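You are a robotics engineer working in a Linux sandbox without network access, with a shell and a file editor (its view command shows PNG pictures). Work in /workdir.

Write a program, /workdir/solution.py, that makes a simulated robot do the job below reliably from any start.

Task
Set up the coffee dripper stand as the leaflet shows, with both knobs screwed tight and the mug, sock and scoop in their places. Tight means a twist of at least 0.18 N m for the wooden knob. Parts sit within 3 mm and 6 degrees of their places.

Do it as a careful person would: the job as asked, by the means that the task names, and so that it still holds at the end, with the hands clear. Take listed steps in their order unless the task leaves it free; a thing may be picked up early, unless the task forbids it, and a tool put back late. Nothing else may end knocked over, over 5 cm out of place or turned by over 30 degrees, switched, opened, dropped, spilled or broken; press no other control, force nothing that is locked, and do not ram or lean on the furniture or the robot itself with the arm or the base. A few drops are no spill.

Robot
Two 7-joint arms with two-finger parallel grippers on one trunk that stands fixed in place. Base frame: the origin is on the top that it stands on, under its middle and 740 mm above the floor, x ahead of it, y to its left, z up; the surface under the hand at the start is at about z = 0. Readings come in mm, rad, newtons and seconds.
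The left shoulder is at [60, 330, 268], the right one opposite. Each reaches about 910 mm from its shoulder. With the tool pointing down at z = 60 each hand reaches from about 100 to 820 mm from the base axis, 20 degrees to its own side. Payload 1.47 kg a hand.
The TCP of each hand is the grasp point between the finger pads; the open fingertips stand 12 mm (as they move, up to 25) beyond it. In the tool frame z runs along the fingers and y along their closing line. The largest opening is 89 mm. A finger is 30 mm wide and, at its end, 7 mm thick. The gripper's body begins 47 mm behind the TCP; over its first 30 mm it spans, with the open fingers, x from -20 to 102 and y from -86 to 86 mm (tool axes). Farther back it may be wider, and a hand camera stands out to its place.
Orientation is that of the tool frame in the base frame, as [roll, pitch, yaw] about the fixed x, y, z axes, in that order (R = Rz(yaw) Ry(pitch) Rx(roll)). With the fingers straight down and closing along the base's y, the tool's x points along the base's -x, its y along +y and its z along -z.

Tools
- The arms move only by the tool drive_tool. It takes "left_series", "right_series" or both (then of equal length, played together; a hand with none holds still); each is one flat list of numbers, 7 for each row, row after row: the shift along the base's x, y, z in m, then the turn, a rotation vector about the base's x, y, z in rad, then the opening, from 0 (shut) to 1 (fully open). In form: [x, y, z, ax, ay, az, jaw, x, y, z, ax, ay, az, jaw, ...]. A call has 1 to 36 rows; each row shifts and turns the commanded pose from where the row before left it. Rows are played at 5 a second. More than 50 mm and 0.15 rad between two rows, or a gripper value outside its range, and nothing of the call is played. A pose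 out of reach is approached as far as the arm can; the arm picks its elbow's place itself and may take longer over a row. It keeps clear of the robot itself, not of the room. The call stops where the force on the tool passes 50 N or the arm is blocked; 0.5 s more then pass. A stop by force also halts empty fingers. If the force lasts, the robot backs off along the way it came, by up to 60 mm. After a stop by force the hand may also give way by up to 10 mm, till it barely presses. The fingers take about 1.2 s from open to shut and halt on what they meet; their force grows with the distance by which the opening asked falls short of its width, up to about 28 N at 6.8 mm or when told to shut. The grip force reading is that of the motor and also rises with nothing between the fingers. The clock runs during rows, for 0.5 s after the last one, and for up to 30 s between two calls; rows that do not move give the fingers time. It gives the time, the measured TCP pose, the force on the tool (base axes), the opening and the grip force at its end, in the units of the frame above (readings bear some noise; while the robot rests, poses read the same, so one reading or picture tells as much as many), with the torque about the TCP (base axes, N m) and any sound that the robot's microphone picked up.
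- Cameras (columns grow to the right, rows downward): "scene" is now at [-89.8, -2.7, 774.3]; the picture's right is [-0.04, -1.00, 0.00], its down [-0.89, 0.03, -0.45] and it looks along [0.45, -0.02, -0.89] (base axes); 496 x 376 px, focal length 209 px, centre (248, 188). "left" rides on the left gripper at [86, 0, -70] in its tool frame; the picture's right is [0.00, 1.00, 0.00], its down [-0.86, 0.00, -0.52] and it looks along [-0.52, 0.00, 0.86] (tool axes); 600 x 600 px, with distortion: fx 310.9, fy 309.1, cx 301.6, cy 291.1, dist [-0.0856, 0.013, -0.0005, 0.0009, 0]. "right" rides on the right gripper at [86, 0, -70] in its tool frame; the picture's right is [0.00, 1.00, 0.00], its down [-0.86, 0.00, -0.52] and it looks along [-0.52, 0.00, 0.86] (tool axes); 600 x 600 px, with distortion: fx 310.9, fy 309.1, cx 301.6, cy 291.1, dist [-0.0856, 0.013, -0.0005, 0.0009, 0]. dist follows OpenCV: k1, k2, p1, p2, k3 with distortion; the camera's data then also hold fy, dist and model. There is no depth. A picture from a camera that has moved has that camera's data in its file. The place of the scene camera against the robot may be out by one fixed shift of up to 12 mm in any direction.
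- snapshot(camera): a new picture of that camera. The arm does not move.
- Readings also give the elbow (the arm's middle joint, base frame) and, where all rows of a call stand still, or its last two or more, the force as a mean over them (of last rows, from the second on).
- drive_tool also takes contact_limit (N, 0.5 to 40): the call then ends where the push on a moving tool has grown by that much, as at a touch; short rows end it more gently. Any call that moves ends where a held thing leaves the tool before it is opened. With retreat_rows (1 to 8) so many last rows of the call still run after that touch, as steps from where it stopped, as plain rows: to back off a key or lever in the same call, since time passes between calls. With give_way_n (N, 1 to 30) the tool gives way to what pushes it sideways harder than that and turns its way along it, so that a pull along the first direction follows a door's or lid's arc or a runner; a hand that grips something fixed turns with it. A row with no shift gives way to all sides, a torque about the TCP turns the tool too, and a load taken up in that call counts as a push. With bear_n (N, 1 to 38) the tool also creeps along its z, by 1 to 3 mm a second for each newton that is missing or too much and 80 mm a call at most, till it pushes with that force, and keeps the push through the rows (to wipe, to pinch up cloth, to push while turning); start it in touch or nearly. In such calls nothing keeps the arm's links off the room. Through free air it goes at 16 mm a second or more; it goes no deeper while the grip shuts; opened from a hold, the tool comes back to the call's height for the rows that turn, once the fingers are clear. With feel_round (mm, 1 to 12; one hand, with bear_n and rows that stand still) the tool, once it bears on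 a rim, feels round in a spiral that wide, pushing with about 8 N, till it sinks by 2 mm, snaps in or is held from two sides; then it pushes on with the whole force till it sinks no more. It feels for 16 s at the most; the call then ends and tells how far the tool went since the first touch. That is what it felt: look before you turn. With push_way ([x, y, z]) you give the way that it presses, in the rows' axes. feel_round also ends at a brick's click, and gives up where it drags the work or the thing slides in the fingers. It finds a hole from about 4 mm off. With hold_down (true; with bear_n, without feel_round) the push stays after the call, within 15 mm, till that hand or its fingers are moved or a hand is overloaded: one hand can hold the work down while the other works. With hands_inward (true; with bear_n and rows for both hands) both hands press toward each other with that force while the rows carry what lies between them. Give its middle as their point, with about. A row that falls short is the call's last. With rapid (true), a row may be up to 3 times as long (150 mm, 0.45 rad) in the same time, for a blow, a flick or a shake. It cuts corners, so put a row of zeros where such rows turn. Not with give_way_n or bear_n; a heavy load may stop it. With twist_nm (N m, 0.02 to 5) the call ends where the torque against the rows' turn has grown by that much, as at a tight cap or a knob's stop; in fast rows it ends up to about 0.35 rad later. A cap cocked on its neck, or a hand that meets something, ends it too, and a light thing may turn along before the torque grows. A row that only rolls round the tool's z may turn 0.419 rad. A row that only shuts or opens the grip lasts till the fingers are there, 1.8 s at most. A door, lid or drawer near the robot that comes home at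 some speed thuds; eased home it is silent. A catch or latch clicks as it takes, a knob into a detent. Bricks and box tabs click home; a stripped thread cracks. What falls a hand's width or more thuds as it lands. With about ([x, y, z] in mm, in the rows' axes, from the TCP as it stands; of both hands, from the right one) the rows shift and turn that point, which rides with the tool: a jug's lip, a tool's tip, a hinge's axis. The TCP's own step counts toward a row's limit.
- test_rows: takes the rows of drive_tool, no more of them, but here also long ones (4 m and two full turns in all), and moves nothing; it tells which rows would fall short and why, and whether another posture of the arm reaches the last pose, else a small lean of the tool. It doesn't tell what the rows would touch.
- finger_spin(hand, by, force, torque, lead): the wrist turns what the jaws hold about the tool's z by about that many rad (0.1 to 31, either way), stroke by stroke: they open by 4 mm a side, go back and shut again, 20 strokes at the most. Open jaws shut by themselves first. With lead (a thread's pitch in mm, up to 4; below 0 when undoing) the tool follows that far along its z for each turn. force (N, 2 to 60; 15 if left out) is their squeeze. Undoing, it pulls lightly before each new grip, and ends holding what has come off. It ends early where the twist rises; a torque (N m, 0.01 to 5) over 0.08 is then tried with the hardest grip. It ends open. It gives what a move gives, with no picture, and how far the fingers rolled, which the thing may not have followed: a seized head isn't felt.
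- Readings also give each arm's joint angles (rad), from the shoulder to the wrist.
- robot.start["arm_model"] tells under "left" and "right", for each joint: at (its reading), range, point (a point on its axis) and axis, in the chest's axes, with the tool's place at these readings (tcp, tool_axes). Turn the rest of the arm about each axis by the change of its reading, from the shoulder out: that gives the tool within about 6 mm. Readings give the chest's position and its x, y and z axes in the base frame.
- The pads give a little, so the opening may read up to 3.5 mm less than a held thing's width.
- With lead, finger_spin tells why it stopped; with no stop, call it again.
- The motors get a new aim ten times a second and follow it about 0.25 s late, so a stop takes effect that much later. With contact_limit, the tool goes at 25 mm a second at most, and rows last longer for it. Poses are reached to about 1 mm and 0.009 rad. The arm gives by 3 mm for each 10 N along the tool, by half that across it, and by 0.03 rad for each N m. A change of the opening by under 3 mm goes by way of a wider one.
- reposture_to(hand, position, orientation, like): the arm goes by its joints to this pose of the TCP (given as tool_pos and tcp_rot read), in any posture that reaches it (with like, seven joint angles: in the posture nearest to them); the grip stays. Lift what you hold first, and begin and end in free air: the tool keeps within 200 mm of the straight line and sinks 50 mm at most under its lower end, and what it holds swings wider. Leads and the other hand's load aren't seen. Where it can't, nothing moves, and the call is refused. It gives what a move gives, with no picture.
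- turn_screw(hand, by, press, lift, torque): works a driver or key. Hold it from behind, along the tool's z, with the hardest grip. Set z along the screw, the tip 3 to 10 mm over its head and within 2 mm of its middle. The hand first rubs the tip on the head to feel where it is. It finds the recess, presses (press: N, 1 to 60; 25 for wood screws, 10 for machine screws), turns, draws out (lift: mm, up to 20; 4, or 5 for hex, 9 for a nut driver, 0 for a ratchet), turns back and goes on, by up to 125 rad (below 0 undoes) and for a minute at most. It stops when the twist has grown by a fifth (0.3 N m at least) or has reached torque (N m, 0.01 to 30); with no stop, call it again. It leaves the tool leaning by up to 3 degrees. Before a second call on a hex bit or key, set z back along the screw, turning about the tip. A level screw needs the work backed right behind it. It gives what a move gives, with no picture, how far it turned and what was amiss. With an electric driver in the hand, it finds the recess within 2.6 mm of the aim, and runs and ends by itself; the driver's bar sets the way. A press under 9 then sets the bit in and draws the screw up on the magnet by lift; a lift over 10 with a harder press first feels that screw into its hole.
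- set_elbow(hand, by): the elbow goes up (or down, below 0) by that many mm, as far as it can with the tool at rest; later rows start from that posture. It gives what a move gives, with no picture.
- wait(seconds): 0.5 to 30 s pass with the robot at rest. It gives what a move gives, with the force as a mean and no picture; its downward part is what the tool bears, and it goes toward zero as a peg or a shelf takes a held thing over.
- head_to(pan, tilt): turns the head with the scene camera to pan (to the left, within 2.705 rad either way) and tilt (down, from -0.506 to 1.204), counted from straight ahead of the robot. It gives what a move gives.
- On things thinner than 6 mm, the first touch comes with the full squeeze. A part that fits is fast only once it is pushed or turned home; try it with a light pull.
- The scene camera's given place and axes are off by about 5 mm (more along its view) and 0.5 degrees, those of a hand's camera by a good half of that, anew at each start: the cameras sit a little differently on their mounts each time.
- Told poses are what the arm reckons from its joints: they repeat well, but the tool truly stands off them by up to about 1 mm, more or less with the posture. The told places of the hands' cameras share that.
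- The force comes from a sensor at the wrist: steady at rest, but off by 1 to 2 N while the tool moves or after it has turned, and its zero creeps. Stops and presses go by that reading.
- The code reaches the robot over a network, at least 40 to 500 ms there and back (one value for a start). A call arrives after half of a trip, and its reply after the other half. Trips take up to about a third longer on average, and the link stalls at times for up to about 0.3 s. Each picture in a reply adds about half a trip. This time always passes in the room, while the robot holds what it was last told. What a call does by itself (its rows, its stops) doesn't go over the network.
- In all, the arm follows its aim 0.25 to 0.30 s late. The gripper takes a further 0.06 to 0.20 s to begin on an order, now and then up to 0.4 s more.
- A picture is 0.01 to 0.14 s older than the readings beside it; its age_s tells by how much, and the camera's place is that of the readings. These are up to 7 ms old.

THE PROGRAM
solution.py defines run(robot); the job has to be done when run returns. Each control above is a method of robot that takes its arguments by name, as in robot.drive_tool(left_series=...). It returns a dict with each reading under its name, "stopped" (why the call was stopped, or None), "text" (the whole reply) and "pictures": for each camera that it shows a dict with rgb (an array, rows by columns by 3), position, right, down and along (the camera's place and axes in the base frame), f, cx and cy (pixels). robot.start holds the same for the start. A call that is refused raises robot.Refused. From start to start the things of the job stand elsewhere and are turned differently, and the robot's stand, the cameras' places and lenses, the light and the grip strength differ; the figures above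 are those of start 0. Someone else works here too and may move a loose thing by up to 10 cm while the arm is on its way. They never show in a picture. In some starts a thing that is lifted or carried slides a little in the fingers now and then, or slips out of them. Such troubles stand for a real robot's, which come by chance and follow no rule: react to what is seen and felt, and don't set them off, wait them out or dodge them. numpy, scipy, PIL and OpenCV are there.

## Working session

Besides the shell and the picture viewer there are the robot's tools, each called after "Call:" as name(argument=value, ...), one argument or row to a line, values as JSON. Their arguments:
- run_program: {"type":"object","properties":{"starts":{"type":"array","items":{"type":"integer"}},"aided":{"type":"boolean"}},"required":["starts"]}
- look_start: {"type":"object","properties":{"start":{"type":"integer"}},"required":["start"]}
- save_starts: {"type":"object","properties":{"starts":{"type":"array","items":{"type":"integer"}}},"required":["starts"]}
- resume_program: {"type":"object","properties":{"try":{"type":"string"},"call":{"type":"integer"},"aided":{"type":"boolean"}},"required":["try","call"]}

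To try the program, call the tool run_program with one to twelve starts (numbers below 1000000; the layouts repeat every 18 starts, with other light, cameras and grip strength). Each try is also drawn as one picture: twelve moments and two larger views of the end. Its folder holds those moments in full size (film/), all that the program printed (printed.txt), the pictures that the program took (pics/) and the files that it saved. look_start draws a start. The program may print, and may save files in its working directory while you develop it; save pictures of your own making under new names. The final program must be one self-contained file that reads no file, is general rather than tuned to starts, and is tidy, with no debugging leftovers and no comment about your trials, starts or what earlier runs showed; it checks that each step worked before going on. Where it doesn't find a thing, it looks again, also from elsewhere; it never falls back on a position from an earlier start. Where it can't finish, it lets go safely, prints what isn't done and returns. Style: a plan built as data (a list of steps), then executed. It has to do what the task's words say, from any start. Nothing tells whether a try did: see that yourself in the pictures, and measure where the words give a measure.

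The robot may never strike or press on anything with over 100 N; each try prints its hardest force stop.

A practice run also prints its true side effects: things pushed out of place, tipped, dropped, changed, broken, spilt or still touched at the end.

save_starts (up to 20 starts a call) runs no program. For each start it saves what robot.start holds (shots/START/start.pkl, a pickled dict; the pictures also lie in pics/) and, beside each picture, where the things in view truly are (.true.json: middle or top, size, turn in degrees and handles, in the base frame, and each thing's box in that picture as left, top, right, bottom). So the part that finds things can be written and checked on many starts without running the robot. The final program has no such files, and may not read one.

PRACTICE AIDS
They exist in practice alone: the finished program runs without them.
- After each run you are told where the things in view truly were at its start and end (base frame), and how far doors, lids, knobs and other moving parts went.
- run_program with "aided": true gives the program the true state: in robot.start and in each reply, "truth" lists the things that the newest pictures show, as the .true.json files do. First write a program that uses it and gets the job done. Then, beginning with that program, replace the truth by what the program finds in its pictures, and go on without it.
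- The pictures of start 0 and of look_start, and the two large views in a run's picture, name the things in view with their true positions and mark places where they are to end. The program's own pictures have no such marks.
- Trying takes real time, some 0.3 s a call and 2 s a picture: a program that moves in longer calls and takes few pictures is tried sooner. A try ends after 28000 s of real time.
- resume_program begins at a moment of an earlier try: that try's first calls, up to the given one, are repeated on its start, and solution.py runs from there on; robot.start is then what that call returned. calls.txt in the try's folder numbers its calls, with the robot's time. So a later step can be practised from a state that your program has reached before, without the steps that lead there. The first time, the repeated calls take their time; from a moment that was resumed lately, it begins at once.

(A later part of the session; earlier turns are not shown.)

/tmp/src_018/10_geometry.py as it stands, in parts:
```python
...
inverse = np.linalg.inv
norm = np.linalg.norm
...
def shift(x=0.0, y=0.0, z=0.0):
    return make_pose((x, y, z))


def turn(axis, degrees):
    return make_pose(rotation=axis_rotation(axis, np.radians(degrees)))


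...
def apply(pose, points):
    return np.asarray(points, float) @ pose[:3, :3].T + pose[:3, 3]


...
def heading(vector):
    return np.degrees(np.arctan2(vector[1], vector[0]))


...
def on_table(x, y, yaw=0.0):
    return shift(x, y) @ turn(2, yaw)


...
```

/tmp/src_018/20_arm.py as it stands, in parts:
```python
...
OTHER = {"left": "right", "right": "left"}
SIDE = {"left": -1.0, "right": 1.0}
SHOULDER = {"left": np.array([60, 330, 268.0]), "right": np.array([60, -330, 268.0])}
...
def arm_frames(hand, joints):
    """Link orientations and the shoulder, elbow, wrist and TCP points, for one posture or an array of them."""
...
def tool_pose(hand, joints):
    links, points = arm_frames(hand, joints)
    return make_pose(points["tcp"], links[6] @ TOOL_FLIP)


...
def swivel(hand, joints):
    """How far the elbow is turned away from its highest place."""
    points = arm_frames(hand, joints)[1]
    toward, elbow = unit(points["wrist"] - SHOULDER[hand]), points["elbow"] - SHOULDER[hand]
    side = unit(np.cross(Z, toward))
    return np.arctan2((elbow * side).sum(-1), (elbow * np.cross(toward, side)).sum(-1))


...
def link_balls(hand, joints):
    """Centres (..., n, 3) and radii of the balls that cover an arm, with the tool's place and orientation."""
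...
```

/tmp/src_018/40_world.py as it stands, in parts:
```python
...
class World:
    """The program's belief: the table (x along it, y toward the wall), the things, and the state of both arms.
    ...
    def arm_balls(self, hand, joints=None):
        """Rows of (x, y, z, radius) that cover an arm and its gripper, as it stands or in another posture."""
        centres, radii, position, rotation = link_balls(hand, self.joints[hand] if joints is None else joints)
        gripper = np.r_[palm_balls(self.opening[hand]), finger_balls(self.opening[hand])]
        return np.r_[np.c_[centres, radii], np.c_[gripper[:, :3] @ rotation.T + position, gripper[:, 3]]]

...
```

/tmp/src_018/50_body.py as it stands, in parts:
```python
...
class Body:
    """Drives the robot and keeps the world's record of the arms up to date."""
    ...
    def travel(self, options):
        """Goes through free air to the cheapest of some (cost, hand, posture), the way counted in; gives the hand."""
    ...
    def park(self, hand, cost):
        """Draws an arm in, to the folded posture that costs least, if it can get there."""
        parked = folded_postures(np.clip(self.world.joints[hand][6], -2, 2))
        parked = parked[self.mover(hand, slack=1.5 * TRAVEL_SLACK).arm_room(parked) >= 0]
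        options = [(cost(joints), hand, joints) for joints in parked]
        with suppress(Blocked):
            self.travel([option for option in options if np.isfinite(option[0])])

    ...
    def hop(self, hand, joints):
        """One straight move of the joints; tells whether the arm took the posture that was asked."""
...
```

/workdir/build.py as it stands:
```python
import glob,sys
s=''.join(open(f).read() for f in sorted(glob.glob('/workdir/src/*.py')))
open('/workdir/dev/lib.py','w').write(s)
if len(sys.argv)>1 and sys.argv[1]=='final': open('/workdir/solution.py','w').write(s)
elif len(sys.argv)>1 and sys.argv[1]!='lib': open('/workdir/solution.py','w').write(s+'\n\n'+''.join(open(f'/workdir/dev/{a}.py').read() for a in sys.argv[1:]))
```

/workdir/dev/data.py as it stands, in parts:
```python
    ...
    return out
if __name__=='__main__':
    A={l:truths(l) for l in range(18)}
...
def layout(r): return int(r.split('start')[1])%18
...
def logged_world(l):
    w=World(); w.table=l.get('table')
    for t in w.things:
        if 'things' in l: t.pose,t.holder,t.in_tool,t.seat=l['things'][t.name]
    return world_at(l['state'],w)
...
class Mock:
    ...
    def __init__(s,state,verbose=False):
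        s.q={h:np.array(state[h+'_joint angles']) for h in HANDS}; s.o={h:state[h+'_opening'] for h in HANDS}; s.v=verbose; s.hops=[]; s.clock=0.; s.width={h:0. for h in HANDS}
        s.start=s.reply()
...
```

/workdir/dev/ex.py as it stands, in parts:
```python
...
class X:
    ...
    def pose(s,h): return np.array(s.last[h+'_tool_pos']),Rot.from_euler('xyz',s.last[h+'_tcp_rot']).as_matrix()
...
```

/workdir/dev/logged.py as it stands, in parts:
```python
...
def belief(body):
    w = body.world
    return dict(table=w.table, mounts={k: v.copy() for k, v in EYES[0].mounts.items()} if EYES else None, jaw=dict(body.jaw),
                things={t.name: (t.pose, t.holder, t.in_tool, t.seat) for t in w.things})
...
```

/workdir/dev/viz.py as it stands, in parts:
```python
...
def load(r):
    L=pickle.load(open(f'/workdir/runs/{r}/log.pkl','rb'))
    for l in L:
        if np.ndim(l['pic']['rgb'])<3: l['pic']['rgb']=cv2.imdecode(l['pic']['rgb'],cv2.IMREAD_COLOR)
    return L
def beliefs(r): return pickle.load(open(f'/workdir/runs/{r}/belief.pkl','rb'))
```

```bash
cd /workdir/dev; export OMP_NUM_THREADS=1 OPENBLAS_NUM_THREADS=1; sed -n 70,140p data.py; cat > hit.py <<'E'
from data import *
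def wat(B,k):
    return logged_world(B[k])
def report(run,k):
    B=beliefs(run); w=wat(B,k); b=B[k-1]; hand=b['next'][1].get('hand') or ('left' if 'left_series' in b['next'][1] else 'right')
    balls=w.arm_balls(hand); loc=apply(inverse(w.table),balls[:,:3]); i=np.argmax(loc[:,1]+balls[:,3])
    print(run,k,b['next'][0],hand,'>'.join(b['stack'][1:7]),'| nearest wall ball',i,loc[i].round(),balls[i,3],'reach',round(loc[i,1]+balls[i,3]-375), 'tcp',apply(inverse(w.table),w.tool[hand][:3,3]).round(),'F',B[k]['state'][hand+'_force'])
    print('    from',np.array(b['state'][hand+'_joint angles']),'to',np.array(b['next'][1].get('like',[])),'at',w.joints[hand])
if __name__=='__main__':
    for k in sys.argv[2:]: report(sys.argv[1],int(k))
E
python3 hit.py 018_start126 592 645 646 652 655 659 662 665 668; python3 hit.py 018_start133 236; python3 hit.py 018_start127 246; python3 - <<'E'
from data import *
for s in range(126,138):
    B=beliefs(f'018_start{s}'); w=logged_world(B[100]); print(s,w.table[:2,3].round(),round(heading(w.table[:3,0]),1),'door',apply(inverse(w.table),[(-378,269,0),(-418,298,0)]).round()[:,:2].ravel(),'leaflet',None if w['leaflet'].pose is None else (apply(inverse(w.table),w['leaflet'].pose[:3,3]).round()))
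E
```

```text
    for i in idx:
        w=logged_world(L[i])
        if table is not None: w.table=table
        out.append(View(L[i]['cam'],L[i]['pic'],w,M[L[i]['cam']]))
    return out
class Mock:
    class Refused(Exception): pass
    def __init__(s,state,verbose=False):
        s.q={h:np.array(state[h+'_joint angles']) for h in HANDS}; s.o={h:state[h+'_opening'] for h in HANDS}; s.v=verbose; s.hops=[]; s.clock=0.; s.width={h:0. for h in HANDS}
        s.start=s.reply()
    def reply(s):
        r={'stopped':None,'text':'','clock':s.clock}
        for h in HANDS:
            P=tool_pose(h,s.q[h]); r[h+'_tool_pos']=P[:3,3].tolist(); r[h+'_tcp_rot']=roll_pitch_yaw(P); r[h+'_joint angles']=s.q[h].tolist(); r[h+'_opening']=s.o[h]; r[h+'_force']=[0,0,0]; r[h+'_torque']=[0,0,0]
        return r
    def reposture_to(s,hand,position,orientation,like):
        if s.v: print('   hop',hand,s.q[hand],'->',np.array(like),np.round(position))
        s.hops.append((hand,s.q[hand],np.array(like),s.q[OTHER[hand]])); s.clock+=1.2+np.abs(s.q[hand]-like).max(); s.q[hand]=np.array(like); return s.reply()
    def drive_tool(s,**k):
        for h in HANDS:
            if h+'_series' in k:
                rows=np.reshape(k[h+'_series'],(-1,7)); P=tool_pose(h,s.q[h]); Ps=[]
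                for r in rows: P=make_pose(P[:3,3]+r[:3]*1000,Rotation.from_rotvec(r[3:6]).as_matrix()@P[:3,:3]); Ps.append(P)
                q=follow(h,s.q[h],Ps+[P])
                assert q is not None,'cannot follow'
                s.q[h]=q[-1]; s.o[h]=max(rows[-1,6]*FULL_OPENING,s.width[h]); s.clock+=.2*len(rows)+.8
        return s.reply()
    def head_to(s,**k): return s.reply()
def draw(w,eye,at,size=520,f=520,extra=()):
    """painter's render of the belief"""
    eye=np.array(eye,float); z=unit(np.array(at,float)-eye); x=unit(np.cross(z,Z if abs(z[2])<.98 else X)); y=np.cross(z,x)
    def pr(P): d=P-eye; return np.c_[d@x,d@y]/np.maximum(d@z,1)[:,None]*f+size/2
    im=np.full((size,size,3),235,np.uint8); items=[]
    col={'red wood':(170,80,30),'light wood':(215,170,110),'brass':(220,200,0),'clay':(160,90,80),'cloth':(225,215,170),'blue':(40,80,200),'paper':(250,250,220)}
    cv2.fillPoly(im,[pr(apply(w.table,square(1,0)*np.r_[TABLE_HALF,0])).astype(np.int32)],(150,150,150))
    for t in w.located(): items+=[(apply(t.pose,s.corners),col[c]) for s,c in zip(t.shape.solids,t.shape.colours)]
    for P,s in robot_bodies(w,'x'): items.append((apply(P,s.corners),(250,250,255) if np.allclose(P,np.eye(4)) else (70,70,80)))
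    items+=list(extra)
    for P,c in sorted(items,key=lambda i:-norm(i[0].mean(0)-eye)):
        if ((P-eye)@z).min()<20: continue
        h=cv2.convexHull(pr(P).astype(np.int32)); cv2.fillPoly(im,[h],c); cv2.polylines(im,[h],True,(0,0,0),1)
    return im
018_start126 592 reposture_to left <genexpr>>follow_path>travel>new>look>look_round | nearest wall ball 9 [  38. -187.  568.] 50.0 reach -512 tcp [ 327. -393.  274.] F [0.6, 0.2, -1.3]
    from [ 2.69 -0.3   0.09  1.9   0.03  1.54  1.52] to [ 2.56 -0.38  0.64  2.71 -0.31  1.54  0.38] at [ 2.64 -0.34  0.29  2.21 -0.09  1.53  1.08]
018_start126 645 reposture_to left <genexpr>>follow_path>travel>new>park>make_way | nearest wall ball 9 [-138. -269.  507.] 50.0 reach -594 tcp [ 251. -285.  456.] F [-0.8, 0.3, 0.5]
    from [ 1.61 -0.69 -0.63  1.8   0.04  1.63 -1.16] to [ 2.15 -0.96  0.73  2.16 -0.36  1.84 -1.06] at [ 2.1  -0.95  0.64  2.15 -0.33  1.82 -1.08]
018_start126 646 reposture_to left <genexpr>>follow_path>travel>new>park>make_way | nearest wall ball 9 [ -36. -140.  541.] 50.0 reach -465 tcp [ 290. -358.  458.] F [-0.6, 0.0, 1.8]
    from [ 2.1  -0.95  0.64  2.15 -0.33  1.82 -1.08] to [ 2.8  -0.6   0.    1.9   0.    1.84 -1.08] at [ 2.72 -0.6   0.05  1.9   0.02  1.84 -1.12]
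018_start126 652 reposture_to left <genexpr>>follow_path>travel>new>look>look_round | nearest wall ball 9 [ -29. -152.  547.] 50.0 reach -477 tcp [ 282. -395.  430.] F [0.1, 0.1, 1.7]
    from [ 2.72 -0.6   0.04  1.9   0.02  1.84 -1.12] to [ 2.76 -0.49  0.56  2.15 -0.02  1.67 -0.05] at [ 2.71 -0.58  0.17  1.97  0.02  1.8  -0.88]
018_start126 655 reposture_to left <genexpr>>follow_path>travel>new>look>look_round | nearest wall ball 9 [ -32. -154.  547.] 50.0 reach -479 tcp [ 280. -390.  406.] F [-0.2, 0.0, 0.6]
    from [ 2.71 -0.58  0.17  1.96  0.02  1.8  -0.88] to [ 2.65 -0.5   0.66  2.59 -0.21  1.65 -0.64] at [ 2.69 -0.59  0.2   2.04  0.    1.77 -0.87]
018_start126 659 reposture_to left <genexpr>>follow_path>travel>new>look>look_round | nearest wall ball 9 [  44. -176.  566.] 50.0 reach -501 tcp [ 367. -412.  495.] F [-0.7, 0.7, -0.6]
    from [ 2.69 -0.2   0.09  1.4   0.02  1.94 -0.89] to [ 2.31 -0.25  1.49  2.58 -0.21  1.65  1.31] at [ 2.66 -0.3   0.1   1.57  0.09  1.83 -0.72]
018_start126 662 reposture_to left <genexpr>>follow_path>travel>new>look>look_round | nearest wall ball 9 [  35. -175.  565.] 50.0 reach -500 tcp [ 358. -409.  475.] F [-0.3, -0.5, 0.8]
    from [ 2.66 -0.29  0.11  1.55  0.07  1.85 -0.72] to [ 2.65 -0.5   0.65  2.59 -0.21  1.65 -0.64] at [ 2.64 -0.33  0.13  1.65  0.08  1.81 -0.72]
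018_start126 665 reposture_to left <genexpr>>follow_path>travel>new>look>look_round | nearest wall ball 9 [  -1. -169.  559.] 50.0 reach -494 tcp [ 345. -424.  457.] F [-0.7, 0.8, -1.1]
    from [ 2.65 -0.32  0.13  1.64  0.07  1.82 -0.72] to [ 2.71 -0.31  0.62  2.09 -0.03  1.66  0.25] at [ 2.6  -0.45  0.15  1.82  0.17  1.68 -0.54]
018_start126 668 reposture_to left <genexpr>>follow_path>travel>new>look>look_round | nearest wall ball 9 [  -8. -170.  558.] 50.0 reach -495 tcp [ 335. -418.  430.] F [-0.3, 0.0, 1.1]
    from [ 2.6  -0.43  0.17  1.79  0.13  1.71 -0.54] to [ 2.65 -0.5   0.65  2.59 -0.21  1.65 -0.64] at [ 2.59 -0.48  0.18  1.91  0.13  1.67 -0.56]
018_start133 236 reposture_to left <genexpr>>follow_path>travel>new>look>look_round | nearest wall ball 7 [141. 424. 412.] 50.0 reach 99 tcp [-91. 181. 468.] F [0.1, -1.6, 1.0]
    from [ 2.38 -1.12  0.32  2.32 -0.42  2.15 -1.26] to [ 2.14 -1.41  0.    1.97 -0.23  2.1  -1.58] at [ 1.74 -1.24 -0.01  2.1  -0.11  2.09 -1.9 ]
018_start127 246 reposture_to left <genexpr>>follow_path>travel>new>reach>take_stance | nearest wall ball 17 [251. 274. 284.] 46.0 reach -55 tcp [ 68. 124. 165.] F [-0.6, 0.0, -0.1]
    from [-0.03  0.13 -0.4   2.31  0.3   2.02  0.57] to [ 0.23  0.47 -1.08  2.52  0.7   1.98  1.65] at [ 0.23  0.23 -0.94  2.49  0.55  1.89  1.48]
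126 [271. 193.] -135.0 door [ 405. -512.  413. -561.] leaflet [-179. -246.    0.]
127 [276. 188.] 45.0 door [-405.  520. -413.  569.] leaflet None
128 [276. 188.] 45.0 door [-405.  520. -413.  569.] leaflet [263. 182.   0.]
129 [271. 193.] 45.0 door [-405.  512. -413.  561.] leaflet [281. 194.   0.]
130 [260. 193.] 45.0 door [-397.  504. -405.  553.] leaflet [340. 179.   0.]
131 [199. 188.] 45.0 door [-351.  465. -358.  514.] leaflet [332.  84.   0.]
132 [265. 188.] 45.0 door [-397.  512. -405.  561.] leaflet [339. 224.   0.]
133 [271. 193.] 45.0 door [-405.  512. -413.  561.] leaflet [331. 126.   0.]
134 [188. 188.] 45.0 door [-343.  457. -350.  506.] leaflet [343. 202.   0.]
135 [260. 171.] 45.0 door [-382.  520. -390.  569.] leaflet [349. 222.   0.]
136 [282. 182.] 45.0 door [-405.  528. -413.  577.] leaflet [343. 157.   0.]
137 [265. 188.] 45.0 door [-397.  512. -405.  561.] leaflet [333. 188.   0.]
```

```bash
cd /workdir/dev; export OMP_NUM_THREADS=1 OPENBLAS_NUM_THREADS=1; cat > hops.py <<'E'
from data import *
def hops(pattern):
    out=[]
    for f in sorted(glob.glob(f'/workdir/runs/{pattern}/belief.pkl')):
        B=pickle.load(open(f,'rb'))
        for k in B:
            c,a=B[k]['next']
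            if c=='reposture_to' and k+1 in B:
                h=a['hand']; q0=np.array(B[k]['state'][h+'_joint angles']); q1=np.array(B[k+1]['state'][h+'_joint angles'])
                out.append((f.split('/')[3],k+1,h,q0,np.array(a['like']),q1,norm(np.array(B[k+1]['state'][h+'_tool_pos'])-a['position'])))
    return out
if __name__=='__main__':
    H=hops(sys.argv[1]); print(len(H),'not arrived',sum(h[6]>10 for h in H))
    D=[]
    for r,k,h,q0,like,q1,e in H:
        if e>10: 
            if norm(q0-q1)<0.01: print('refused',r,k,h,q0,like)
            continue
        P=arm_frames(h,like)[1]; Q=arm_frames(h,q1)[1]
        D.append((norm(link_balls(h,like)[0]-link_balls(h,q1)[0],axis=1).max(),np.abs(like-q1).max(),norm((P['wrist']-SHOULDER[h])[:2]),r,k,h,like,q1,q0))
    d=np.array([x[0] for x in D]); print(np.percentile(d,[50,80,90,95,99,100]))
    for x in sorted(D,key=lambda x:-x[0])[:28]: print('%.0f %.2f w%.0f'%x[:3],x[3][-3:],x[4],x[5][0],x[6],x[7]-x[6], 'from',x[8]-x[6])
E
python3 hops.py '018_*'; python3 - <<'E'
import pickle,numpy as np
from data import *
T=pickle.load(open('tables.pkl','rb'))
print(sorted({(layout(r),int(round(heading(t[:3,0])))%180) for r,t in T.items()}))
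E
```

```text
2275 not arrived 81
refused 018_start126 104 left [ 0.37  0.14  0.83  2.16 -1.57  0.09 -0.48] [-0.09 -0.42  1.02  2.67 -2.62 -0.79  1.69]
refused 018_start126 106 left [ 0.37  0.14  0.83  2.16 -1.58  0.09 -0.48] [-0.09 -0.42  1.02  2.67 -2.62 -0.79  1.69]
refused 018_start126 107 left [ 0.37  0.14  0.83  2.16 -1.58  0.09 -0.48] [ 1.74  0.62 -1.1   1.73 -2.21 -0.85  0.59]
refused 018_start126 108 left [ 0.37  0.14  0.83  2.16 -1.58  0.09 -0.48] [ 1.74  0.62 -1.1   1.73 -2.21 -0.85  0.59]
refused 018_start126 109 left [ 0.37  0.14  0.83  2.16 -1.58  0.09 -0.48] [ 0.2  -0.11  0.89  2.41 -2.14 -0.33  0.67]
refused 018_start126 110 left [ 0.37  0.14  0.83  2.16 -1.58  0.09 -0.48] [ 0.2  -0.11  0.89  2.41 -2.14 -0.33  0.67]
refused 018_start126 111 left [ 0.37  0.14  0.83  2.16 -1.58  0.09 -0.48] [-0.09 -0.42  1.02  2.67 -2.62 -0.79  1.69]
refused 018_start126 112 left [ 0.37  0.14  0.83  2.16 -1.58  0.09 -0.48] [-0.09 -0.42  1.02  2.67 -2.62 -0.79  1.69]
refused 018_start126 113 left [ 0.37  0.14  0.83  2.16 -1.58  0.09 -0.48] [ 0.18 -0.12  0.9   2.41 -2.13 -0.34  0.65]
refused 018_start126 114 left [ 0.37  0.14  0.83  2.16 -1.58  0.09 -0.48] [ 0.18 -0.12  0.9   2.41 -2.13 -0.34  0.65]
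refused 018_start126 398 left [ 2.49 -0.35  0.65  2.65 -0.54  1.91  1.86] [ 2.63 -0.81  0.91  1.88 -1.1   2.28  1.37]
refused 018_start126 584 right [ 0.62 -0.1   0.07  1.75  0.08  1.04  2.35] [ 0.54 -0.83  0.18  1.74 -0.21  1.55  2.45]
refused 018_start126 588 right [-0.3  -1.31  0.02  1.23  0.03  2.04  1.5 ] [-0.08 -1.58  0.68  0.67 -0.34  2.37  1.2 ]
refused 018_start127 33 right [ 0.88 -0.38  1.49  1.81 -0.13  1.46  0.73] [ 1.16 -1.58  1.22  1.89 -0.69  0.83  1.24]
refused 018_start127 34 right [ 0.88 -0.38  1.49  1.81 -0.13  1.46  0.73] [ 1.24 -1.61  1.09  1.95 -0.59  0.76  0.94]
refused 018_start127 35 right [ 0.88 -0.38  1.49  1.81 -0.13  1.46  0.73] [ 1.21 -1.57  1.1   1.87 -0.53  0.84  0.67]
refused 018_start127 37 right [ 2.34 -0.03  0.73  1.73 -1.87  1.77  1.31] [ 2.07 -0.75  0.92  2.32 -1.75  1.97  1.55]
refused 018_start127 553 right [ 2.4  -0.6   0.03  1.9   0.02  1.84 -1.85] [ 1.89 -0.99  0.09  1.98  0.36  1.78 -2.01]
refused 018_start127 627 left [ 2.44 -0.55 -0.82  1.97 -0.46 -0.16 -1.32] [ 2.9  -0.79 -1.22  1.94 -0.66 -1.11 -1.56]
refused 018_start127 662 left [ 1.72 -0.17 -0.42  2.27  0.44  0.5  -1.75] [ 2.21 -0.08 -0.47  2.71  1.49 -0.84 -2.62]
refused 018_start128 494 left [-0.49  0.29  1.85  2.23  0.02  0.81 -2.61] [ 0.04  0.08  1.16  1.93 -0.02  1.38 -0.98]
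refused 018_start128 495 left [-0.49  0.29  1.85  2.23  0.02  0.81 -2.61] [ 0.04  0.08  1.16  1.93 -0.02  1.38 -0.98]
refused 018_start128 496 left [-0.49  0.29  1.85  2.23  0.02  0.81 -2.61] [-0.23  0.04  1.36  1.93  0.02  1.38 -1.05]
refused 018_start128 497 left [-0.49  0.29  1.85  2.23  0.02  0.81 -2.61] [-0.23  0.04  1.36  1.93  0.02  1.38 -1.05]
refused 018_start128 498 left [-0.49  0.29  1.85  2.23  0.02  0.81 -2.61] [-0.36 -0.    1.43  1.93  0.05  1.38 -1.11]
refused 018_start128 499 left [-0.49  0.29  1.85  2.23  0.02  0.81 -2.61] [-0.36 -0.    1.43  1.93  0.05  1.38 -1.11]
refused 018_start128 500 left [-0.49  0.29  1.85  2.23  0.02  0.81 -2.61] [ 0.04  0.08  1.16  1.93 -0.02  1.38 -0.98]
refused 018_start128 501 left [-0.49  0.29  1.85  2.23  0.02  0.81 -2.61] [ 0.04  0.08  1.16  1.93 -0.02  1.38 -0.98]
refused 018_start128 502 left [-0.49  0.29  1.85  2.23  0.02  0.81 -2.61] [-0.23  0.04  1.36  1.93  0.02  1.38 -1.05]
refused 018_start128 503 left [-0.49  0.29  1.85  2.23  0.02  0.81 -2.61] [-0.23  0.04  1.36  1.93  0.02  1.38 -1.05]
refused 018_start128 504 left [-0.49  0.29  1.85  2.23  0.02  0.81 -2.61] [-0.36 -0.    1.43  1.93  0.05  1.38 -1.11]
refused 018_start128 505 left [-0.49  0.29  1.85  2.23  0.02  0.81 -2.61] [-0.36 -0.    1.43  1.93  0.05  1.38 -1.11]
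refused 018_start128 506 left [-0.49  0.29  1.85  2.23  0.02  0.81 -2.61] [ 0.01  0.03  1.18  1.97 -0.04  1.36 -1.11]
refused 018_start128 507 left [-0.49  0.29  1.85  2.23  0.02  0.81 -2.61] [ 0.01  0.03  1.18  1.97 -0.04  1.36 -1.11]
refused 018_start128 508 left [-0.49  0.29  1.85  2.23  0.02  0.81 -2.61] [-0.16  0.01  1.3   1.97 -0.01  1.36 -1.16]
refused 018_start128 509 left [-0.49  0.29  1.85  2.23  0.02  0.81 -2.61] [-0.16  0.01  1.3   1.97 -0.01  1.36 -1.16]
refused 018_start128 510 left [-0.49  0.29  1.85  2.23  0.02  0.81 -2.61] [-0.28 -0.03  1.37  1.97  0.02  1.36 -1.22]
refused 018_start128 511 left [-0.49  0.29  1.85  2.23  0.02  0.81 -2.61] [-0.28 -0.03  1.37  1.97  0.02  1.36 -1.22]
refused 018_start128 513 left [-0.3   0.26  1.67  2.08 -0.11  1.13 -2.  ] [ 0.27 -0.09  0.97  2.05 -0.14  1.45 -0.82]
refused 018_start128 514 left [-0.3   0.26  1.67  2.08 -0.11  1.13 -2.  ] [ 0.29 -0.07  0.96  2.04 -0.16  1.45 -0.81]
refused 018_start128 593 right [ 2.77 -0.44  0.07  1.87 -0.09  1.81  0.29] [ 2.82 -1.2   0.01  1.82 -0.24  1.65 -0.34]
refused 018_start130 412 left [1.31 0.27 0.14 1.96 0.33 0.85 2.22] [ 0.72 -0.25 -0.01  1.85  0.02  1.81  0.26]
refused 018_start131 443 right [ 2.72 -0.6   0.04  1.9   0.02  1.84 -1.71] [ 2.44 -1.01 -0.1   1.96 -0.22  1.62 -1.89]
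refused 018_start131 444 right [ 2.72 -0.6   0.04  1.9   0.02  1.84 -1.71] [ 1.85 -1.04  0.11  1.88 -0.1   1.57 -1.72]
refused 018_start133 109 right [ 0.39 -0.64  0.04  2.04  0.36  0.78  0.13] [ 0.28 -1.85  0.04  2.23  0.24  0.49  1.35]
refused 018_start133 149 right [ 2.35 -0.6   0.06  1.9   0.03  1.84  0.62] [ 1.84 -1.09  0.51  1.6   0.12  1.63  0.94]
refused 018_start133 235 left [ 2.38 -1.12  0.32  2.32 -0.42  2.15 -1.26] [ 2.38 -1.44  0.32  2.26 -0.36  2.17 -1.98]
refused 018_start134 53 left [ 0.21  0.21  0.96  2.21 -0.19  0.98 -1.18] [-0.95  0.24  1.88  2.24 -0.09  1.31 -2.69]
refused 018_start136 473 right [ 0.65  0.27  1.81  2.67 -0.71  1.09 -1.93] [ 1.49  0.1   1.15  2.55 -0.63  1.54 -1.55]
refused 018_start136 478 right [ 0.65  0.27  1.81  2.67 -0.71  1.09 -1.93] [ 1.49  0.1   1.15  2.55 -0.63  1.54 -1.55]
refused 018_start136 480 right [ 1.14  0.06  1.65  2.63 -0.78  1.17 -1.44] [ 1.34 -0.57  1.65  2.51 -0.89  1.1  -0.78]
refused 018_start136 485 right [ 1.14  0.05  1.64  2.63 -0.78  1.17 -1.44] [ 1.45 -0.48  1.11  2.15 -0.44  1.67 -0.84]
refused 018_start136 486 right [ 1.14  0.05  1.64  2.63 -0.78  1.17 -1.44] [ 1.27 -0.24  1.39  2.53 -0.5   1.16 -1.05]
refused 018_start136 488 right [ 1.14  0.05  1.64  2.63 -0.78  1.17 -1.44] [ 1.27 -0.24  1.39  2.53 -0.5   1.16 -1.05]
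refused 018_start136 489 right [ 1.14  0.05  1.64  2.63 -0.78  1.17 -1.44] [ 1.27 -0.71  1.52  2.19 -0.72  1.83 -0.94]
refused 018_start136 491 right [ 1.14  0.05  1.64  2.63 -0.78  1.17 -1.44] [ 1.27 -0.71  1.52  2.19 -0.72  1.83 -0.94]
refused 018_start136 492 right [ 1.14  0.05  1.64  2.63 -0.78  1.17 -1.44] [ 1.93 -1.18  1.77  2.76 -0.44  1.21 -0.44]
refused 018_start136 493 right [ 1.14  0.05  1.64  2.63 -0.78  1.17 -1.44] [ 1.93 -1.18  1.77  2.76 -0.44  1.21 -0.44]
refused 018_start136 494 right [ 1.14  0.05  1.64  2.63 -0.78  1.17 -1.44] [ 1.26 -0.68  1.28  2.17 -0.68  1.43 -0.77]
refused 018_start136 497 right [ 1.36 -0.88  2.14  2.58 -0.61  1.29 -0.8 ] [ 1.3  -0.81  0.15  2.29  0.1   2.15 -1.04]
refused 018_start137 554 right [ 0.63  0.02 -0.15  1.89 -0.91  0.19  1.85] [ 0.16  0.28 -0.01  1.95 -1.58 -0.99  2.57]
refused 018_start137 560 right [ 0.63  0.02 -0.15  1.89 -0.91  0.19  1.85] [ 0.16  0.28 -0.01  1.95 -1.58 -0.99  2.57]
[  3.09   6.96  10.66  14.93  81.77 343.18]
343 1.68 w168 133 110 r [ 0.48 -1.14  0.34  1.81 -0.26  1.58 -0.52] [ 1.68  0.47 -0.15 -0.14 -0.94  0.85  0.79] from [-0.1   0.5  -0.3   0.22  0.62 -0.81  0.64]
338 1.41 w190 131 144 r [ 0.94 -1.29  0.38  1.97  0.03  1.56  1.66] [ 1.41  0.5  -0.1  -0.1  -0.85  0.49  0.9 ] from [-0.15  0.91 -0.4   0.76  1.33 -0.75 -1.54]
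302 1.22 w231 128 594 r [ 1.6  -1.25 -0.26  1.64  0.44  2.24 -0.73] [-1.22  0.52 -0.26 -0.2   0.18  0.63 -1.19] from [ 1.17  0.81  0.33  0.23 -0.53 -0.43  1.02]
286 1.27 w242 127 20 r [ 1.01 -1.16  0.54  1.81 -0.53  1.63  0.26] [ 1.27  0.61 -0.09 -0.11 -0.75  0.8   0.54] from [-0.16  0.28 -0.41 -0.09  0.43  0.18 -0.53]
284 1.35 w82 136 475 l [ 2.14 -1.   -0.17  1.76  0.24  1.73  1.01] [-1.35  0.17  0.08 -0.11  0.7   0.57 -0.73] from [-0.52  0.36  0.21  0.27 -0.28  0.08 -0.09]
269 1.24 w395 127 36 r [ 1.1  -1.    1.11  1.77 -0.9   0.87  1.18] [ 1.24  0.97 -0.38 -0.04 -0.97  0.9   0.13] from [-0.22  0.62  0.37  0.04  0.77  0.59 -0.44]
267 1.34 w100 128 111 r [ 2.72 -0.9  -0.24  1.85  0.24  1.84 -1.88] [-1.34  0.11  0.32 -0.1   0.51  0.46 -0.74] from [ 0.02  0.71  0.29 -0.45 -0.23  0.11 -0.12]
262 0.90 w288 126 586 r [ 0.42 -1.49 -0.29  1.78 -0.4   1.73  2.59] [-0.9   0.45 -0.32  0.    0.75 -0.02 -0.75] from [ 0.05  0.7   0.19 -0.02  0.28 -0.35 -0.15]
250 1.05 w375 133 111 r [ 1.25 -0.98  1.05  1.77 -0.53  1.72 -1.11] [ 1.05  0.85 -0.25 -0.11 -0.62  0.66  0.51] from [ 0.91  0.31 -0.85 -0.09 -0.66  0.71  1.38]
194 0.64 w176 126 177 r [ 0.96 -1.36  0.54  2.4  -0.21  1.29  1.89] [ 0.64  0.32 -0.14 -0.05 -0.47  0.28  0.48] from [ 0.1   0.52 -0.3   0.46  0.7  -0.77  0.77]
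190 3.27 w78 133 105 r [ 0.02 -1.03  0.19  1.91 -0.41  1.62  1.35] [-0.12  0.51  0.12 -0.54  3.1  -3.27 -3.12] from [-0.02  0.73 -0.19 -0.01  0.41 -0.08 -0.59]
173 0.52 w151 126 125 r [ 0.39 -1.57  0.53  2.62  0.39  1.31  0.88] [ 0.52  0.26 -0.13  0.02 -0.49 -0.08  0.48] from [ 1.    0.66  0.48  0.16 -0.18  0.09  0.48]
164 0.46 w311 126 178 r [ 1.36 -1.21  0.87  2.09 -0.45  1.37  1.38] [ 0.43  0.46  0.   -0.06 -0.42  0.34  0.35] from [ 0.24  0.18 -0.48  0.26 -0.23  0.2   0.99]
160 0.54 w380 131 145 r [ 1.11 -0.97  1.17  1.97 -0.61  1.46  2.46] [ 0.29  0.54  0.08 -0.06 -0.41  0.39  0.3 ] from [ 1.24  0.18 -0.89 -0.1  -0.21  0.6   0.11]
150 0.66 w86 133 227 l [ 2.29 -0.96 -0.22  1.85  0.24  1.91  2.15] [-0.66  0.09  0.11 -0.04  0.26  0.19 -0.42] from [-0.95  0.36  0.25  0.04 -0.22 -0.07 -0.21]
149 0.58 w150 137 563 l [ 2.64 -1.1  -0.39  2.09 -0.15  1.6  -1.87] [-0.58  0.18  0.13 -0.    0.36  0.02 -0.41] from [-0.25  0.5   0.43 -0.19  0.16  0.24 -0.15]
144 0.54 w465 126 122 r [ 0.58 -1.73  1.27  1.92 -0.04  1.15  2.08] [ 0.09  0.5   0.25 -0.03 -0.54  0.15  0.39] from [-0.39  0.03  0.59 -0.09 -0.3  -0.31  0.13]
125 0.57 w539 127 597 r [-2.72  1.29 -1.89  1.27 -0.45  1.58  0.66] [ 0.01 -0.44  0.57 -0.06 -0.57  0.29  0.26] from [ 0.13 -0.46  0.75 -0.1   0.04  0.22 -0.98]
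116 0.55 w250 133 106 r [ 0.09 -0.81  0.66  1.94  2.42 -1.37 -1.08] [ 0.55  0.22 -0.15  0.07 -0.29 -0.28  0.31] from [-0.19  0.29 -0.35 -0.56  0.27 -0.28 -0.69]
96 0.45 w78 126 69 r [ 1.5  -0.86  0.11  1.89 -0.21  1.85  1.78] [ 0.45  0.02 -0.13 -0.02 -0.18  0.1   0.27] from [-0.5   0.51  0.06  0.72  0.04 -0.42 -0.11]
91 0.30 w385 126 601 l [ 2.52 -1.19 -1.18  2.06  0.24  1.9  -0.36] [-0.13  0.3  -0.06 -0.02  0.14  0.09 -0.25] from [ 0.08  0.41  1.04 -0.24 -0.03 -0.07  0.72]
88 0.28 w408 126 589 r [ 0.5  -1.56  0.49  1.58  0.02  1.69  2.11] [ 0.25  0.18  0.22 -0.01 -0.28  0.04  0.24] from [-0.79  0.25 -0.48 -0.35  0.01  0.35 -0.61]
81 0.26 w156 127 40 r [ 1.98 -1.3  -0.53  2.55 -1.44  1.18  0.45] [-0.26  0.13  0.04  0.01  0.14 -0.25 -0.05] from [ 0.44  0.11  0.72 -0.14  0.15  0.41  0.55]
59 0.21 w484 126 590 r [ 0.88 -1.37  1.44  1.8  -0.47  1.26  2.25] [ 0.01  0.21  0.13 -0.02 -0.21  0.11  0.14] from [-0.13 -0.   -0.73 -0.24  0.21  0.47  0.11]
53 0.28 w462 126 121 r [ 0.23 -1.87  1.77  1.84 -0.06  0.8   2.03] [-0.05  0.18  0.08 -0.01 -0.28  0.04  0.18] from [-0.28  0.73  0.23  0.14  0.02  0.2   0.58]
49 0.57 w293 137 679 l [-0.23 -0.    1.04  2.61 -1.02  1.24  2.63] [ 0.57 -0.01 -0.57  0.   -0.   -0.01  0.  ] from [ 0.46  0.06 -0.67 -0.48  0.52  0.21 -0.56]
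48 0.30 w410 131 167 r [ 0.97 -1.65  1.03  2.01  0.47  0.61  2.5 ] [ 0.08  0.14  0.06  0.02 -0.3  -0.05  0.21] from [-0.54  0.37  0.52  0.02 -0.48  0.15 -0.19]
37 0.14 w254 134 420 r [ 2.88 -0.95 -0.65  1.73 -0.77  2.46  1.08] [-0.14  0.08 -0.01  0.02  0.04 -0.09 -0.1 ] from [-0.16  0.08  0.48  0.21  0.55 -0.37 -0.2 ]
[(0, 46), (1, 44), (2, 45), (3, 45), (4, 45), (5, 44), (6, 46), (7, 46), (8, 45), (9, 45), (10, 45), (11, 45), (12, 90), (13, 46), (14, 135), (15, 135), (15, 136), (16, 45), (17, 46)]
```

```bash
cd /workdir/dev; export OMP_NUM_THREADS=1 OPENBLAS_NUM_THREADS=1; sed -n 100,112p ../runs/018_start126/calls.txt | cut -c1-400; python3 - <<'E'
from hops import *
import matplotlib
E
python3 - <<'E'
from hops import *
H=[h for h in hops('01[678]_*')]
rows=[]
for r,k,h,q0,like,q1,e in H:
    ref=e>10 and norm(q0-q1)<0.01
    if e>10 and not ref: continue
    P=arm_frames(h,like)[1]; Q=arm_frames(h,q1)[1]
    dev=norm(link_balls(h,like)[0]-link_balls(h,q1)[0],axis=1).max()
    rows.append((ref,dev,swivel(h,like)*SIDE[h],swivel(h,q1)*SIDE[h],P['elbow'][2],Q['elbow'][2],P['elbow'][0],Q['elbow'][0],P['elbow'][1]*-SIDE[h],Q['elbow'][1]*-SIDE[h],like[1],q1[1],P['wrist'][2],Q['wrist'][2]))
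R=np.array(rows,float); ok=R[:,0]==0
print('ref dev swivel swivel ez ez ex ex ey ey q2 q2 wz wz')
for r in sorted(R[ok&(R[:,1]>30)],key=lambda r:-r[1]): print(r)
for lo in np.arange(-2,1.4,0.2):
    m=(R[:,10]>=lo)&(R[:,10]<lo+.2)
    if m.any(): print('q2 %.1f n %d refused %d dev>30 %d'%(lo,m.sum(),R[m,0].sum(),(R[m&ok,1]>30).sum()))
for lo in np.arange(100,600,40):
    m=(R[:,4]>=lo)&(R[:,4]<lo+40)
    if m.any(): print('ez %.0f n %d refused %d dev>30 %d'%(lo,m.sum(),R[m,0].sum(),(R[m&ok,1]>30).sum()))
E
```

```text
100 234.4 s snapshot
101 236.3 s drive_tool
102 237.6 s drive_tool
103 240.9 s reposture_to
104 242.7 s reposture_to
105 249.5 s reposture_to
106 251.8 s reposture_to
107 254.2 s reposture_to
108 257.6 s reposture_to
109 259.9 s reposture_to
110 260.1 s snapshot
111 276.9 s reposture_to
112 281.1 s reposture_to
ref dev swivel swivel ez ez ex ex ey ey q2 q2 wz wz
[   0.    343.18    2.03    0.51  435.77  530.05 -165.31  130.44  428.45  452.36   -1.14   -0.67  732.78  773.67]
[   0.    337.75    2.1     0.74  396.5   510.28 -114.07  171.06  534.43  462.56   -1.29   -0.79  688.28  730.13]
[   0.    324.63   -2.47   -1.25  267.13  405.31 -139.94 -197.96  550.52  273.36   -1.74   -1.25  570.78  565.22]
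[  0.   302.29  -2.54  -1.33 408.86 516.68  82.56 -79.74 591.26 415.05  -1.25  -0.73 743.51 796.8 ]
[  0.   286.45   1.83   0.55 427.36 543.21 -96.69 113.87 526.61 429.81  -1.16  -0.54 700.18 733.99]
[  0.   283.87  -2.05  -1.17 468.97 504.13 185.5  -64.42 510.18 461.79  -1.    -0.83 767.81 794.7 ]
[  0.   275.99  -1.41   0.05 450.28 559.69 173.01 119.21 536.41 333.85  -0.99   0.04 635.16 684.41]
[  0.   274.46  -1.61  -0.29 464.1  532.91 266.25  28.1  417.24 461.95  -1.01  -0.65 731.16 762.34]
[  0.   268.66   1.3    0.03 445.44 562.04 -89.02  13.73 516.86 332.69  -1.    -0.03 580.26 591.  ]
[  0.   267.2   -1.17   0.41 489.16 510.72 246.92  23.53 398.95 498.41  -0.9   -0.79 745.54 771.08]
[   0.    262.42   -2.63   -1.59  342.09  453.51 -197.45 -158.19  459.75  248.87   -1.49   -1.04  678.01  703.37]
[  0.   250.31   1.3    0.14 453.09 563.29 -54.87  33.83 532.86 356.91  -0.98  -0.13 603.46 640.44]
[  0.   199.73  -1.62  -0.83 448.94 476.96 245.06  71.06 477.04 541.7   -1.09  -0.97 709.71 728.69]
[   0.    193.55    1.61    0.92  373.88  458.55 -120.27   46.41  541.89  558.28   -1.36   -1.04  574.45  602.44]
[  0.   191.88  -2.03  -0.05 446.37 538.35  86.95  54.3  566.78 454.43  -1.11  -0.61 712.1  784.61]
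[  0.   191.85   0.44   0.16 461.98 545.52 157.62  93.87 533.59 432.19  -1.04  -0.55 696.88 754.64]
[   0.    190.04    1.64    0.63  462.34  547.11 -165.41  -40.2   324.72  304.21   -1.03   -0.52  734.44  821.85]
[   0.    173.41    1.76    1.15  314.5   391.89 -220.71 -121.98  417.42  530.35   -1.57   -1.3   517.42  528.94]
[  0.   168.66  -1.56  -0.94 427.75 482.64 256.05 112.54 487.01 529.44  -1.17  -0.93 662.08 682.99]
[  0.   164.07   1.5    0.88 401.83 504.65 -33.51  60.06 578.9  510.56  -1.21  -0.75 568.53 594.6 ]
[  0.   160.22   1.16   0.51 450.46 541.38 -85.84  -7.47 514.52 426.52  -0.97  -0.43 526.16 548.45]
[  0.   149.61  -1.42  -0.72 477.88 497.42 207.59  76.04 480.91 518.98  -0.96  -0.87 746.59 759.43]
[  0.   149.03  -1.45  -0.81 443.91 484.83 279.55 166.93 427.25 503.65  -1.1   -0.93 674.59 684.33]
[   0.    144.32    1.87    1.3   238.45  370.71 -211.76 -187.9   447.82  458.84   -1.73   -1.22  348.37  378.14]
[  0.   129.53   0.55  -0.3  498.1  501.68  41.64 157.97 517.94 486.21  -0.86  -0.84 738.87 747.31]
[   0.    124.76    1.66    0.95  364.05  450.29 -213.57 -170.28  397.38  378.44    1.29    0.86  504.83  523.43]
[   0.    115.5     0.98    0.5   500.53  537.46 -125.23  -54.69  315.09  383.29   -0.81   -0.58  662.13  639.38]
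[  0.   115.14   1.66   1.16 466.67 488.72  33.06 132.42 550.03 516.12  -1.01  -0.91 742.94 748.55]
[  0.    96.39   0.55  -0.07 498.1  501.74  41.64 129.77 517.94 500.6   -0.86  -0.84 738.87 744.99]
[  0.    90.6   -1.38  -1.03 394.89 464.68 303.75 253.76 444.41 441.26  -1.19  -0.89 478.92 495.04]
[   0.     87.83    2.47    2.09  317.92  363.43 -208.95 -168.15  447.4   495.67   -1.56   -1.38  621.34  632.81]
[  0.    81.32  -1.31  -1.03 390.8  426.08 191.34 121.27 567.22 574.66  -1.3   -1.17 538.07 535.21]
[   0.     59.42    1.48    1.24  332.24  384.16 -162.44 -150.45  517.08  505.56   -1.37   -1.16  376.83  387.28]
[   0.     53.32    1.72    1.51  170.55  217.67 -220.91 -233.35  344.11  334.22   -1.87   -1.69  109.06  121.63]
[  0.    49.27   0.     0.   561.01 561.32  96.35  94.46 292.17 292.84  -0.    -0.01 305.45 306.16]
[   0.     48.      1.93    1.75  271.39  310.81 -142.4  -122.96  548.24  560.87   -1.65   -1.51  453.76  464.29]
[  0.    46.19   0.17   0.18 557.34 559.27  97.53  94.12 388.98 381.05  -0.41  -0.38 694.57 721.25]
[  0.    44.6    1.24   1.08 430.   462.1  -64.34 -40.13 546.57 532.25  -1.07  -0.93 507.35 516.21]
[  0.    37.33  -1.45  -1.27 472.58 488.41 274.76 254.43 355.14 377.12  -0.95  -0.87 711.62 710.71]
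[  0.    36.56  -0.37  -0.23 409.83 410.64 268.06 244.38 488.74 515.1   -1.25  -1.25 535.35 532.42]
[  0.    35.87   1.06   0.93 418.8  425.52 220.19 242.4  530.51 504.71  -1.21  -1.19 608.44 609.74]
[  0.    32.65   1.29   1.42 417.11 409.45 236.98 216.32 517.22 540.14  -1.22  -1.24 617.71 618.26]
[  0.    30.72  -0.79  -0.66 481.89 491.57 130.38 102.39 524.69 521.9   -0.92  -0.88 588.66 587.75]
[  0.    30.55  -0.84  -0.68 492.7  495.9  250.01 237.97 374.88 400.65  -0.89  -0.87 725.78 724.97]
[  0.    30.02   0.01  -0.   562.16 562.17 105.17 105.37 324.31 326.64  -0.02  -0.02 418.73 417.77]
q2 -2.0 n 2 refused 1 dev>30 1
q2 -1.8 n 6 refused 2 dev>30 3
q2 -1.6 n 10 refused 4 dev>30 3
q2 -1.4 n 18 refused 0 dev>30 9
q2 -1.2 n 52 refused 7 dev>30 14
q2 -1.0 n 126 refused 4 dev>30 11
q2 -0.8 n 167 refused 5 dev>30 0
q2 -0.6 n 345 refused 6 dev>30 1
q2 -0.4 n 551 refused 4 dev>30 0
q2 -0.2 n 250 refused 13 dev>30 2
q2 -0.0 n 219 refused 14 dev>30 0
q2 0.2 n 541 refused 3 dev>30 0
q2 0.4 n 322 refused 0 dev>30 0
q2 0.6 n 202 refused 2 dev>30 0
q2 0.8 n 116 refused 0 dev>30 0
q2 1.0 n 38 refused 0 dev>30 0
q2 1.2 n 5 refused 0 dev>30 1
ez 140 n 1 refused 0 dev>30 1
ez 220 n 3 refused 2 dev>30 1
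ez 260 n 6 refused 3 dev>30 2
ez 300 n 12 refused 1 dev>30 3
ez 340 n 34 refused 3 dev>30 3
ez 380 n 99 refused 0 dev>30 8
ez 420 n 176 refused 3 dev>30 11
ez 460 n 344 refused 9 dev>30 12
ez 500 n 840 refused 8 dev>30 1
ez 540 n 1455 refused 36 dev>30 3Traceback (most recent call last):
  File "<stdin>", line 2, in <module>
ModuleNotFoundError: No module named 'matplotlib'
```

```bash
cd /workdir/dev; export OMP_NUM_THREADS=1 OPENBLAS_NUM_THREADS=1; python3 - <<'E'
from hops import *
H=[h for h in hops('01[678]_*')]
rows=[]
for r,k,h,q0,like,q1,e in H:
    ref=e>10 and norm(q0-q1)<0.01
    if e>10 and not ref: continue
    P=arm_frames(h,like)[1]; Q=arm_frames(h,q1)[1]
    dev=norm(link_balls(h,like)[0]-link_balls(h,q1)[0],axis=1).max()
    rows.append((ref,dev,swivel(h,like),P['elbow'][2],P['wrist'][2],P['tcp'][2],like[1],norm((P['wrist']-SHOULDER[h])),norm((P['tcp']-SHOULDER[h])[:2])))
R=np.array(rows,float); ok=R[:,0]==0
def tab(a,ab,b,bb):
    print('      ',' '.join('%9.1f'%x for x in bb[:-1]))
    for lo,hi in zip(ab,ab[1:]):
        s=''
        for l2,h2 in zip(bb,bb[1:]):
            m=(a>=lo)&(a<hi)&(b>=l2)&(b<h2); s+=' %9s'%('%d/%d/%d'%((R[m&ok,1]>30).sum(),R[m,0].sum(),m.sum()) if m.any() else '')
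        print('%6.1f'%lo,s)
tab(np.abs(R[:,2]),np.arange(0,3.1,.3),R[:,3]-R[:,4],np.arange(-400,401,100))
tab(np.abs(R[:,2]),np.arange(0,3.1,.3),R[:,3]-R[:,5],np.arange(-300,601,100))
tab(R[:,6],np.arange(-2,1.5,.3),R[:,3]-R[:,5],np.arange(-300,601,100))
E
grep -h -i refus ../runs/018_*/printed.txt | head; grep -h -i "refus" -r ../runs/00[2-9]*/printed.txt | head
```

```text
          -400.0    -300.0    -200.0    -100.0       0.0     100.0     200.0     300.0
   0.0               0/0/18   1/1/213   0/1/397  0/20/581   1/8/868   1/5/349    0/0/37
   0.3               3/0/12    1/0/23    0/0/54    0/3/65    0/4/77    0/1/46     0/0/1
   0.6                1/1/6    1/0/23    0/0/19    0/4/23    0/0/47     0/0/5          
   0.9                1/1/8     2/1/7     1/1/8     0/0/7     0/2/8                    
   1.2               4/1/13    4/0/10     3/0/5     0/0/2                              
   1.5                7/0/9     2/1/4               1/0/1                              
   1.8                4/2/6     2/3/5                                                  
   2.1                1/2/3                                                            
   2.4      4/0/5               0/1/1                                                  
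   2.7      0/0/1                                                                      
          -300.0    -200.0    -100.0       0.0     100.0     200.0     300.0     400.0     500.0
   0.0                1/0/2    0/0/13   0/0/194   0/4/309   0/0/672  1/27/858   1/4/415          
   0.3      0/0/1     0/0/1    3/0/12    1/0/14    0/0/39    0/1/99    0/3/86    0/4/26          
   0.6      0/0/1     0/1/2     0/1/5    1/0/26    1/3/19    0/0/44    0/0/26                    
   0.9                1/2/3    3/0/10     0/0/7     0/2/6     0/0/9     0/0/2                    
   1.2      1/0/1     2/0/5    6/1/16     2/0/6     0/0/1     0/0/1                              
   1.5      1/1/3     5/0/6     3/0/4     1/0/1                                                  
   1.8      3/1/4     2/1/3     1/0/1                                                            
   2.1                1/1/2     0/1/1                                                            
   2.4      1/1/3     2/0/2                                                                      
   2.7                                                                                           
          -300.0    -200.0    -100.0       0.0     100.0     200.0     300.0     400.0     500.0
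  -2.0                2/0/2               1/0/1                                                  
  -1.7      2/2/5               1/1/3     0/0/1                                                  
  -1.4      2/1/4    7/1/10     4/0/5     2/0/7     0/2/3     0/0/3                              
  -1.1      1/1/2     4/3/9   11/2/39    2/0/34    1/1/39    0/0/36     0/0/4                    
  -0.8      0/0/2     0/1/3    0/0/12    0/0/91    0/3/89    0/0/91    0/1/44     0/0/3          
  -0.5                1/0/2     0/0/3   0/0/101   0/1/158   0/1/293   0/1/168    0/6/85          
  -0.2                                    0/0/3    0/0/23    0/0/65  1/25/114    1/0/63          
   0.1                                    0/0/2    0/2/23   0/0/133   0/1/276   0/2/225          
   0.4                                             0/0/26    0/0/79   0/2/273    0/0/65          
   0.7                                    0/0/5    0/0/11    0/0/89    0/0/92                    
   1.0      1/0/1                         0/0/3     0/0/1    0/0/35     0/0/1                    
['Refused', 'start']
```

```bash
cd /workdir; cat > dev/r_refuse.py <<'E'
CASES=[('left',[0.37,0.14,0.83,2.16,-1.57,0.09,-0.48],[[-0.09,-0.42,1.02,2.67,-2.62,-0.79,1.69],[0.2,-0.11,0.89,2.41,-2.14,-0.33,0.67]]),
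('left',[-0.49,0.29,1.85,2.23,0.02,0.81,-2.61],[[0.04,0.08,1.16,1.93,-0.02,1.38,-0.98],[-0.28,-0.03,1.37,1.97,0.02,1.36,-1.22]]),
('left',[1.31,0.27,0.14,1.96,0.33,0.85,2.22],[[0.72,-0.25,-0.01,1.85,0.02,1.81,0.26]]),
('left',[0.21,0.21,0.96,2.21,-0.19,0.98,-1.18],[[-0.95,0.24,1.88,2.24,-0.09,1.31,-2.69]]),
('right',[0.65,0.27,1.81,2.67,-0.71,1.09,-1.93],[[1.49,0.1,1.15,2.55,-0.63,1.54,-1.55]]),
('right',[1.14,0.05,1.64,2.63,-0.78,1.17,-1.44],[[1.27,-0.24,1.39,2.53,-0.5,1.16,-1.05],[1.26,-0.68,1.28,2.17,-0.68,1.43,-0.77]]),
('right',[0.63,0.02,-0.15,1.89,-0.91,0.19,1.85],[[0.16,0.28,-0.01,1.95,-1.58,-0.99,2.57]]),
('right',[2.72,-0.6,0.04,1.9,0.02,1.84,-1.71],[[2.44,-1.01,-0.1,1.96,-0.22,1.62,-1.89]]),
]
def run(robot):
    np.set_printoptions(precision=2,suppress=True)
    w=World(); body=Body(robot,w); w.table=shift(271,193)@turn(2,45); w.floor=60
    w['leaflet'].pose=on_table(282,536,47)
    for hand,q0,goals in CASES:
        for g in goals:
            q0=np.array(q0,float); g=np.array(g,float)
            try:
                body.park(OTHER[hand],lambda j:-j[0] if OTHER[hand]=='right' else abs(j[0]-1.75))
                body.travel([(0,hand,q0)])
            except Trouble as e: print('could not start',e); continue
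            print(hand,'at',w.joints[hand],'tcp',w.tool[hand][:3,3].round(),'to',tool_pose(hand,g)[:3,3].round())
            try: body.hop(hand,g); print('   ok',w.joints[hand]-g)
            except Trouble as e: print('   ',e)
E
python3 build.py r_refuse
```

```text
(no output)
```

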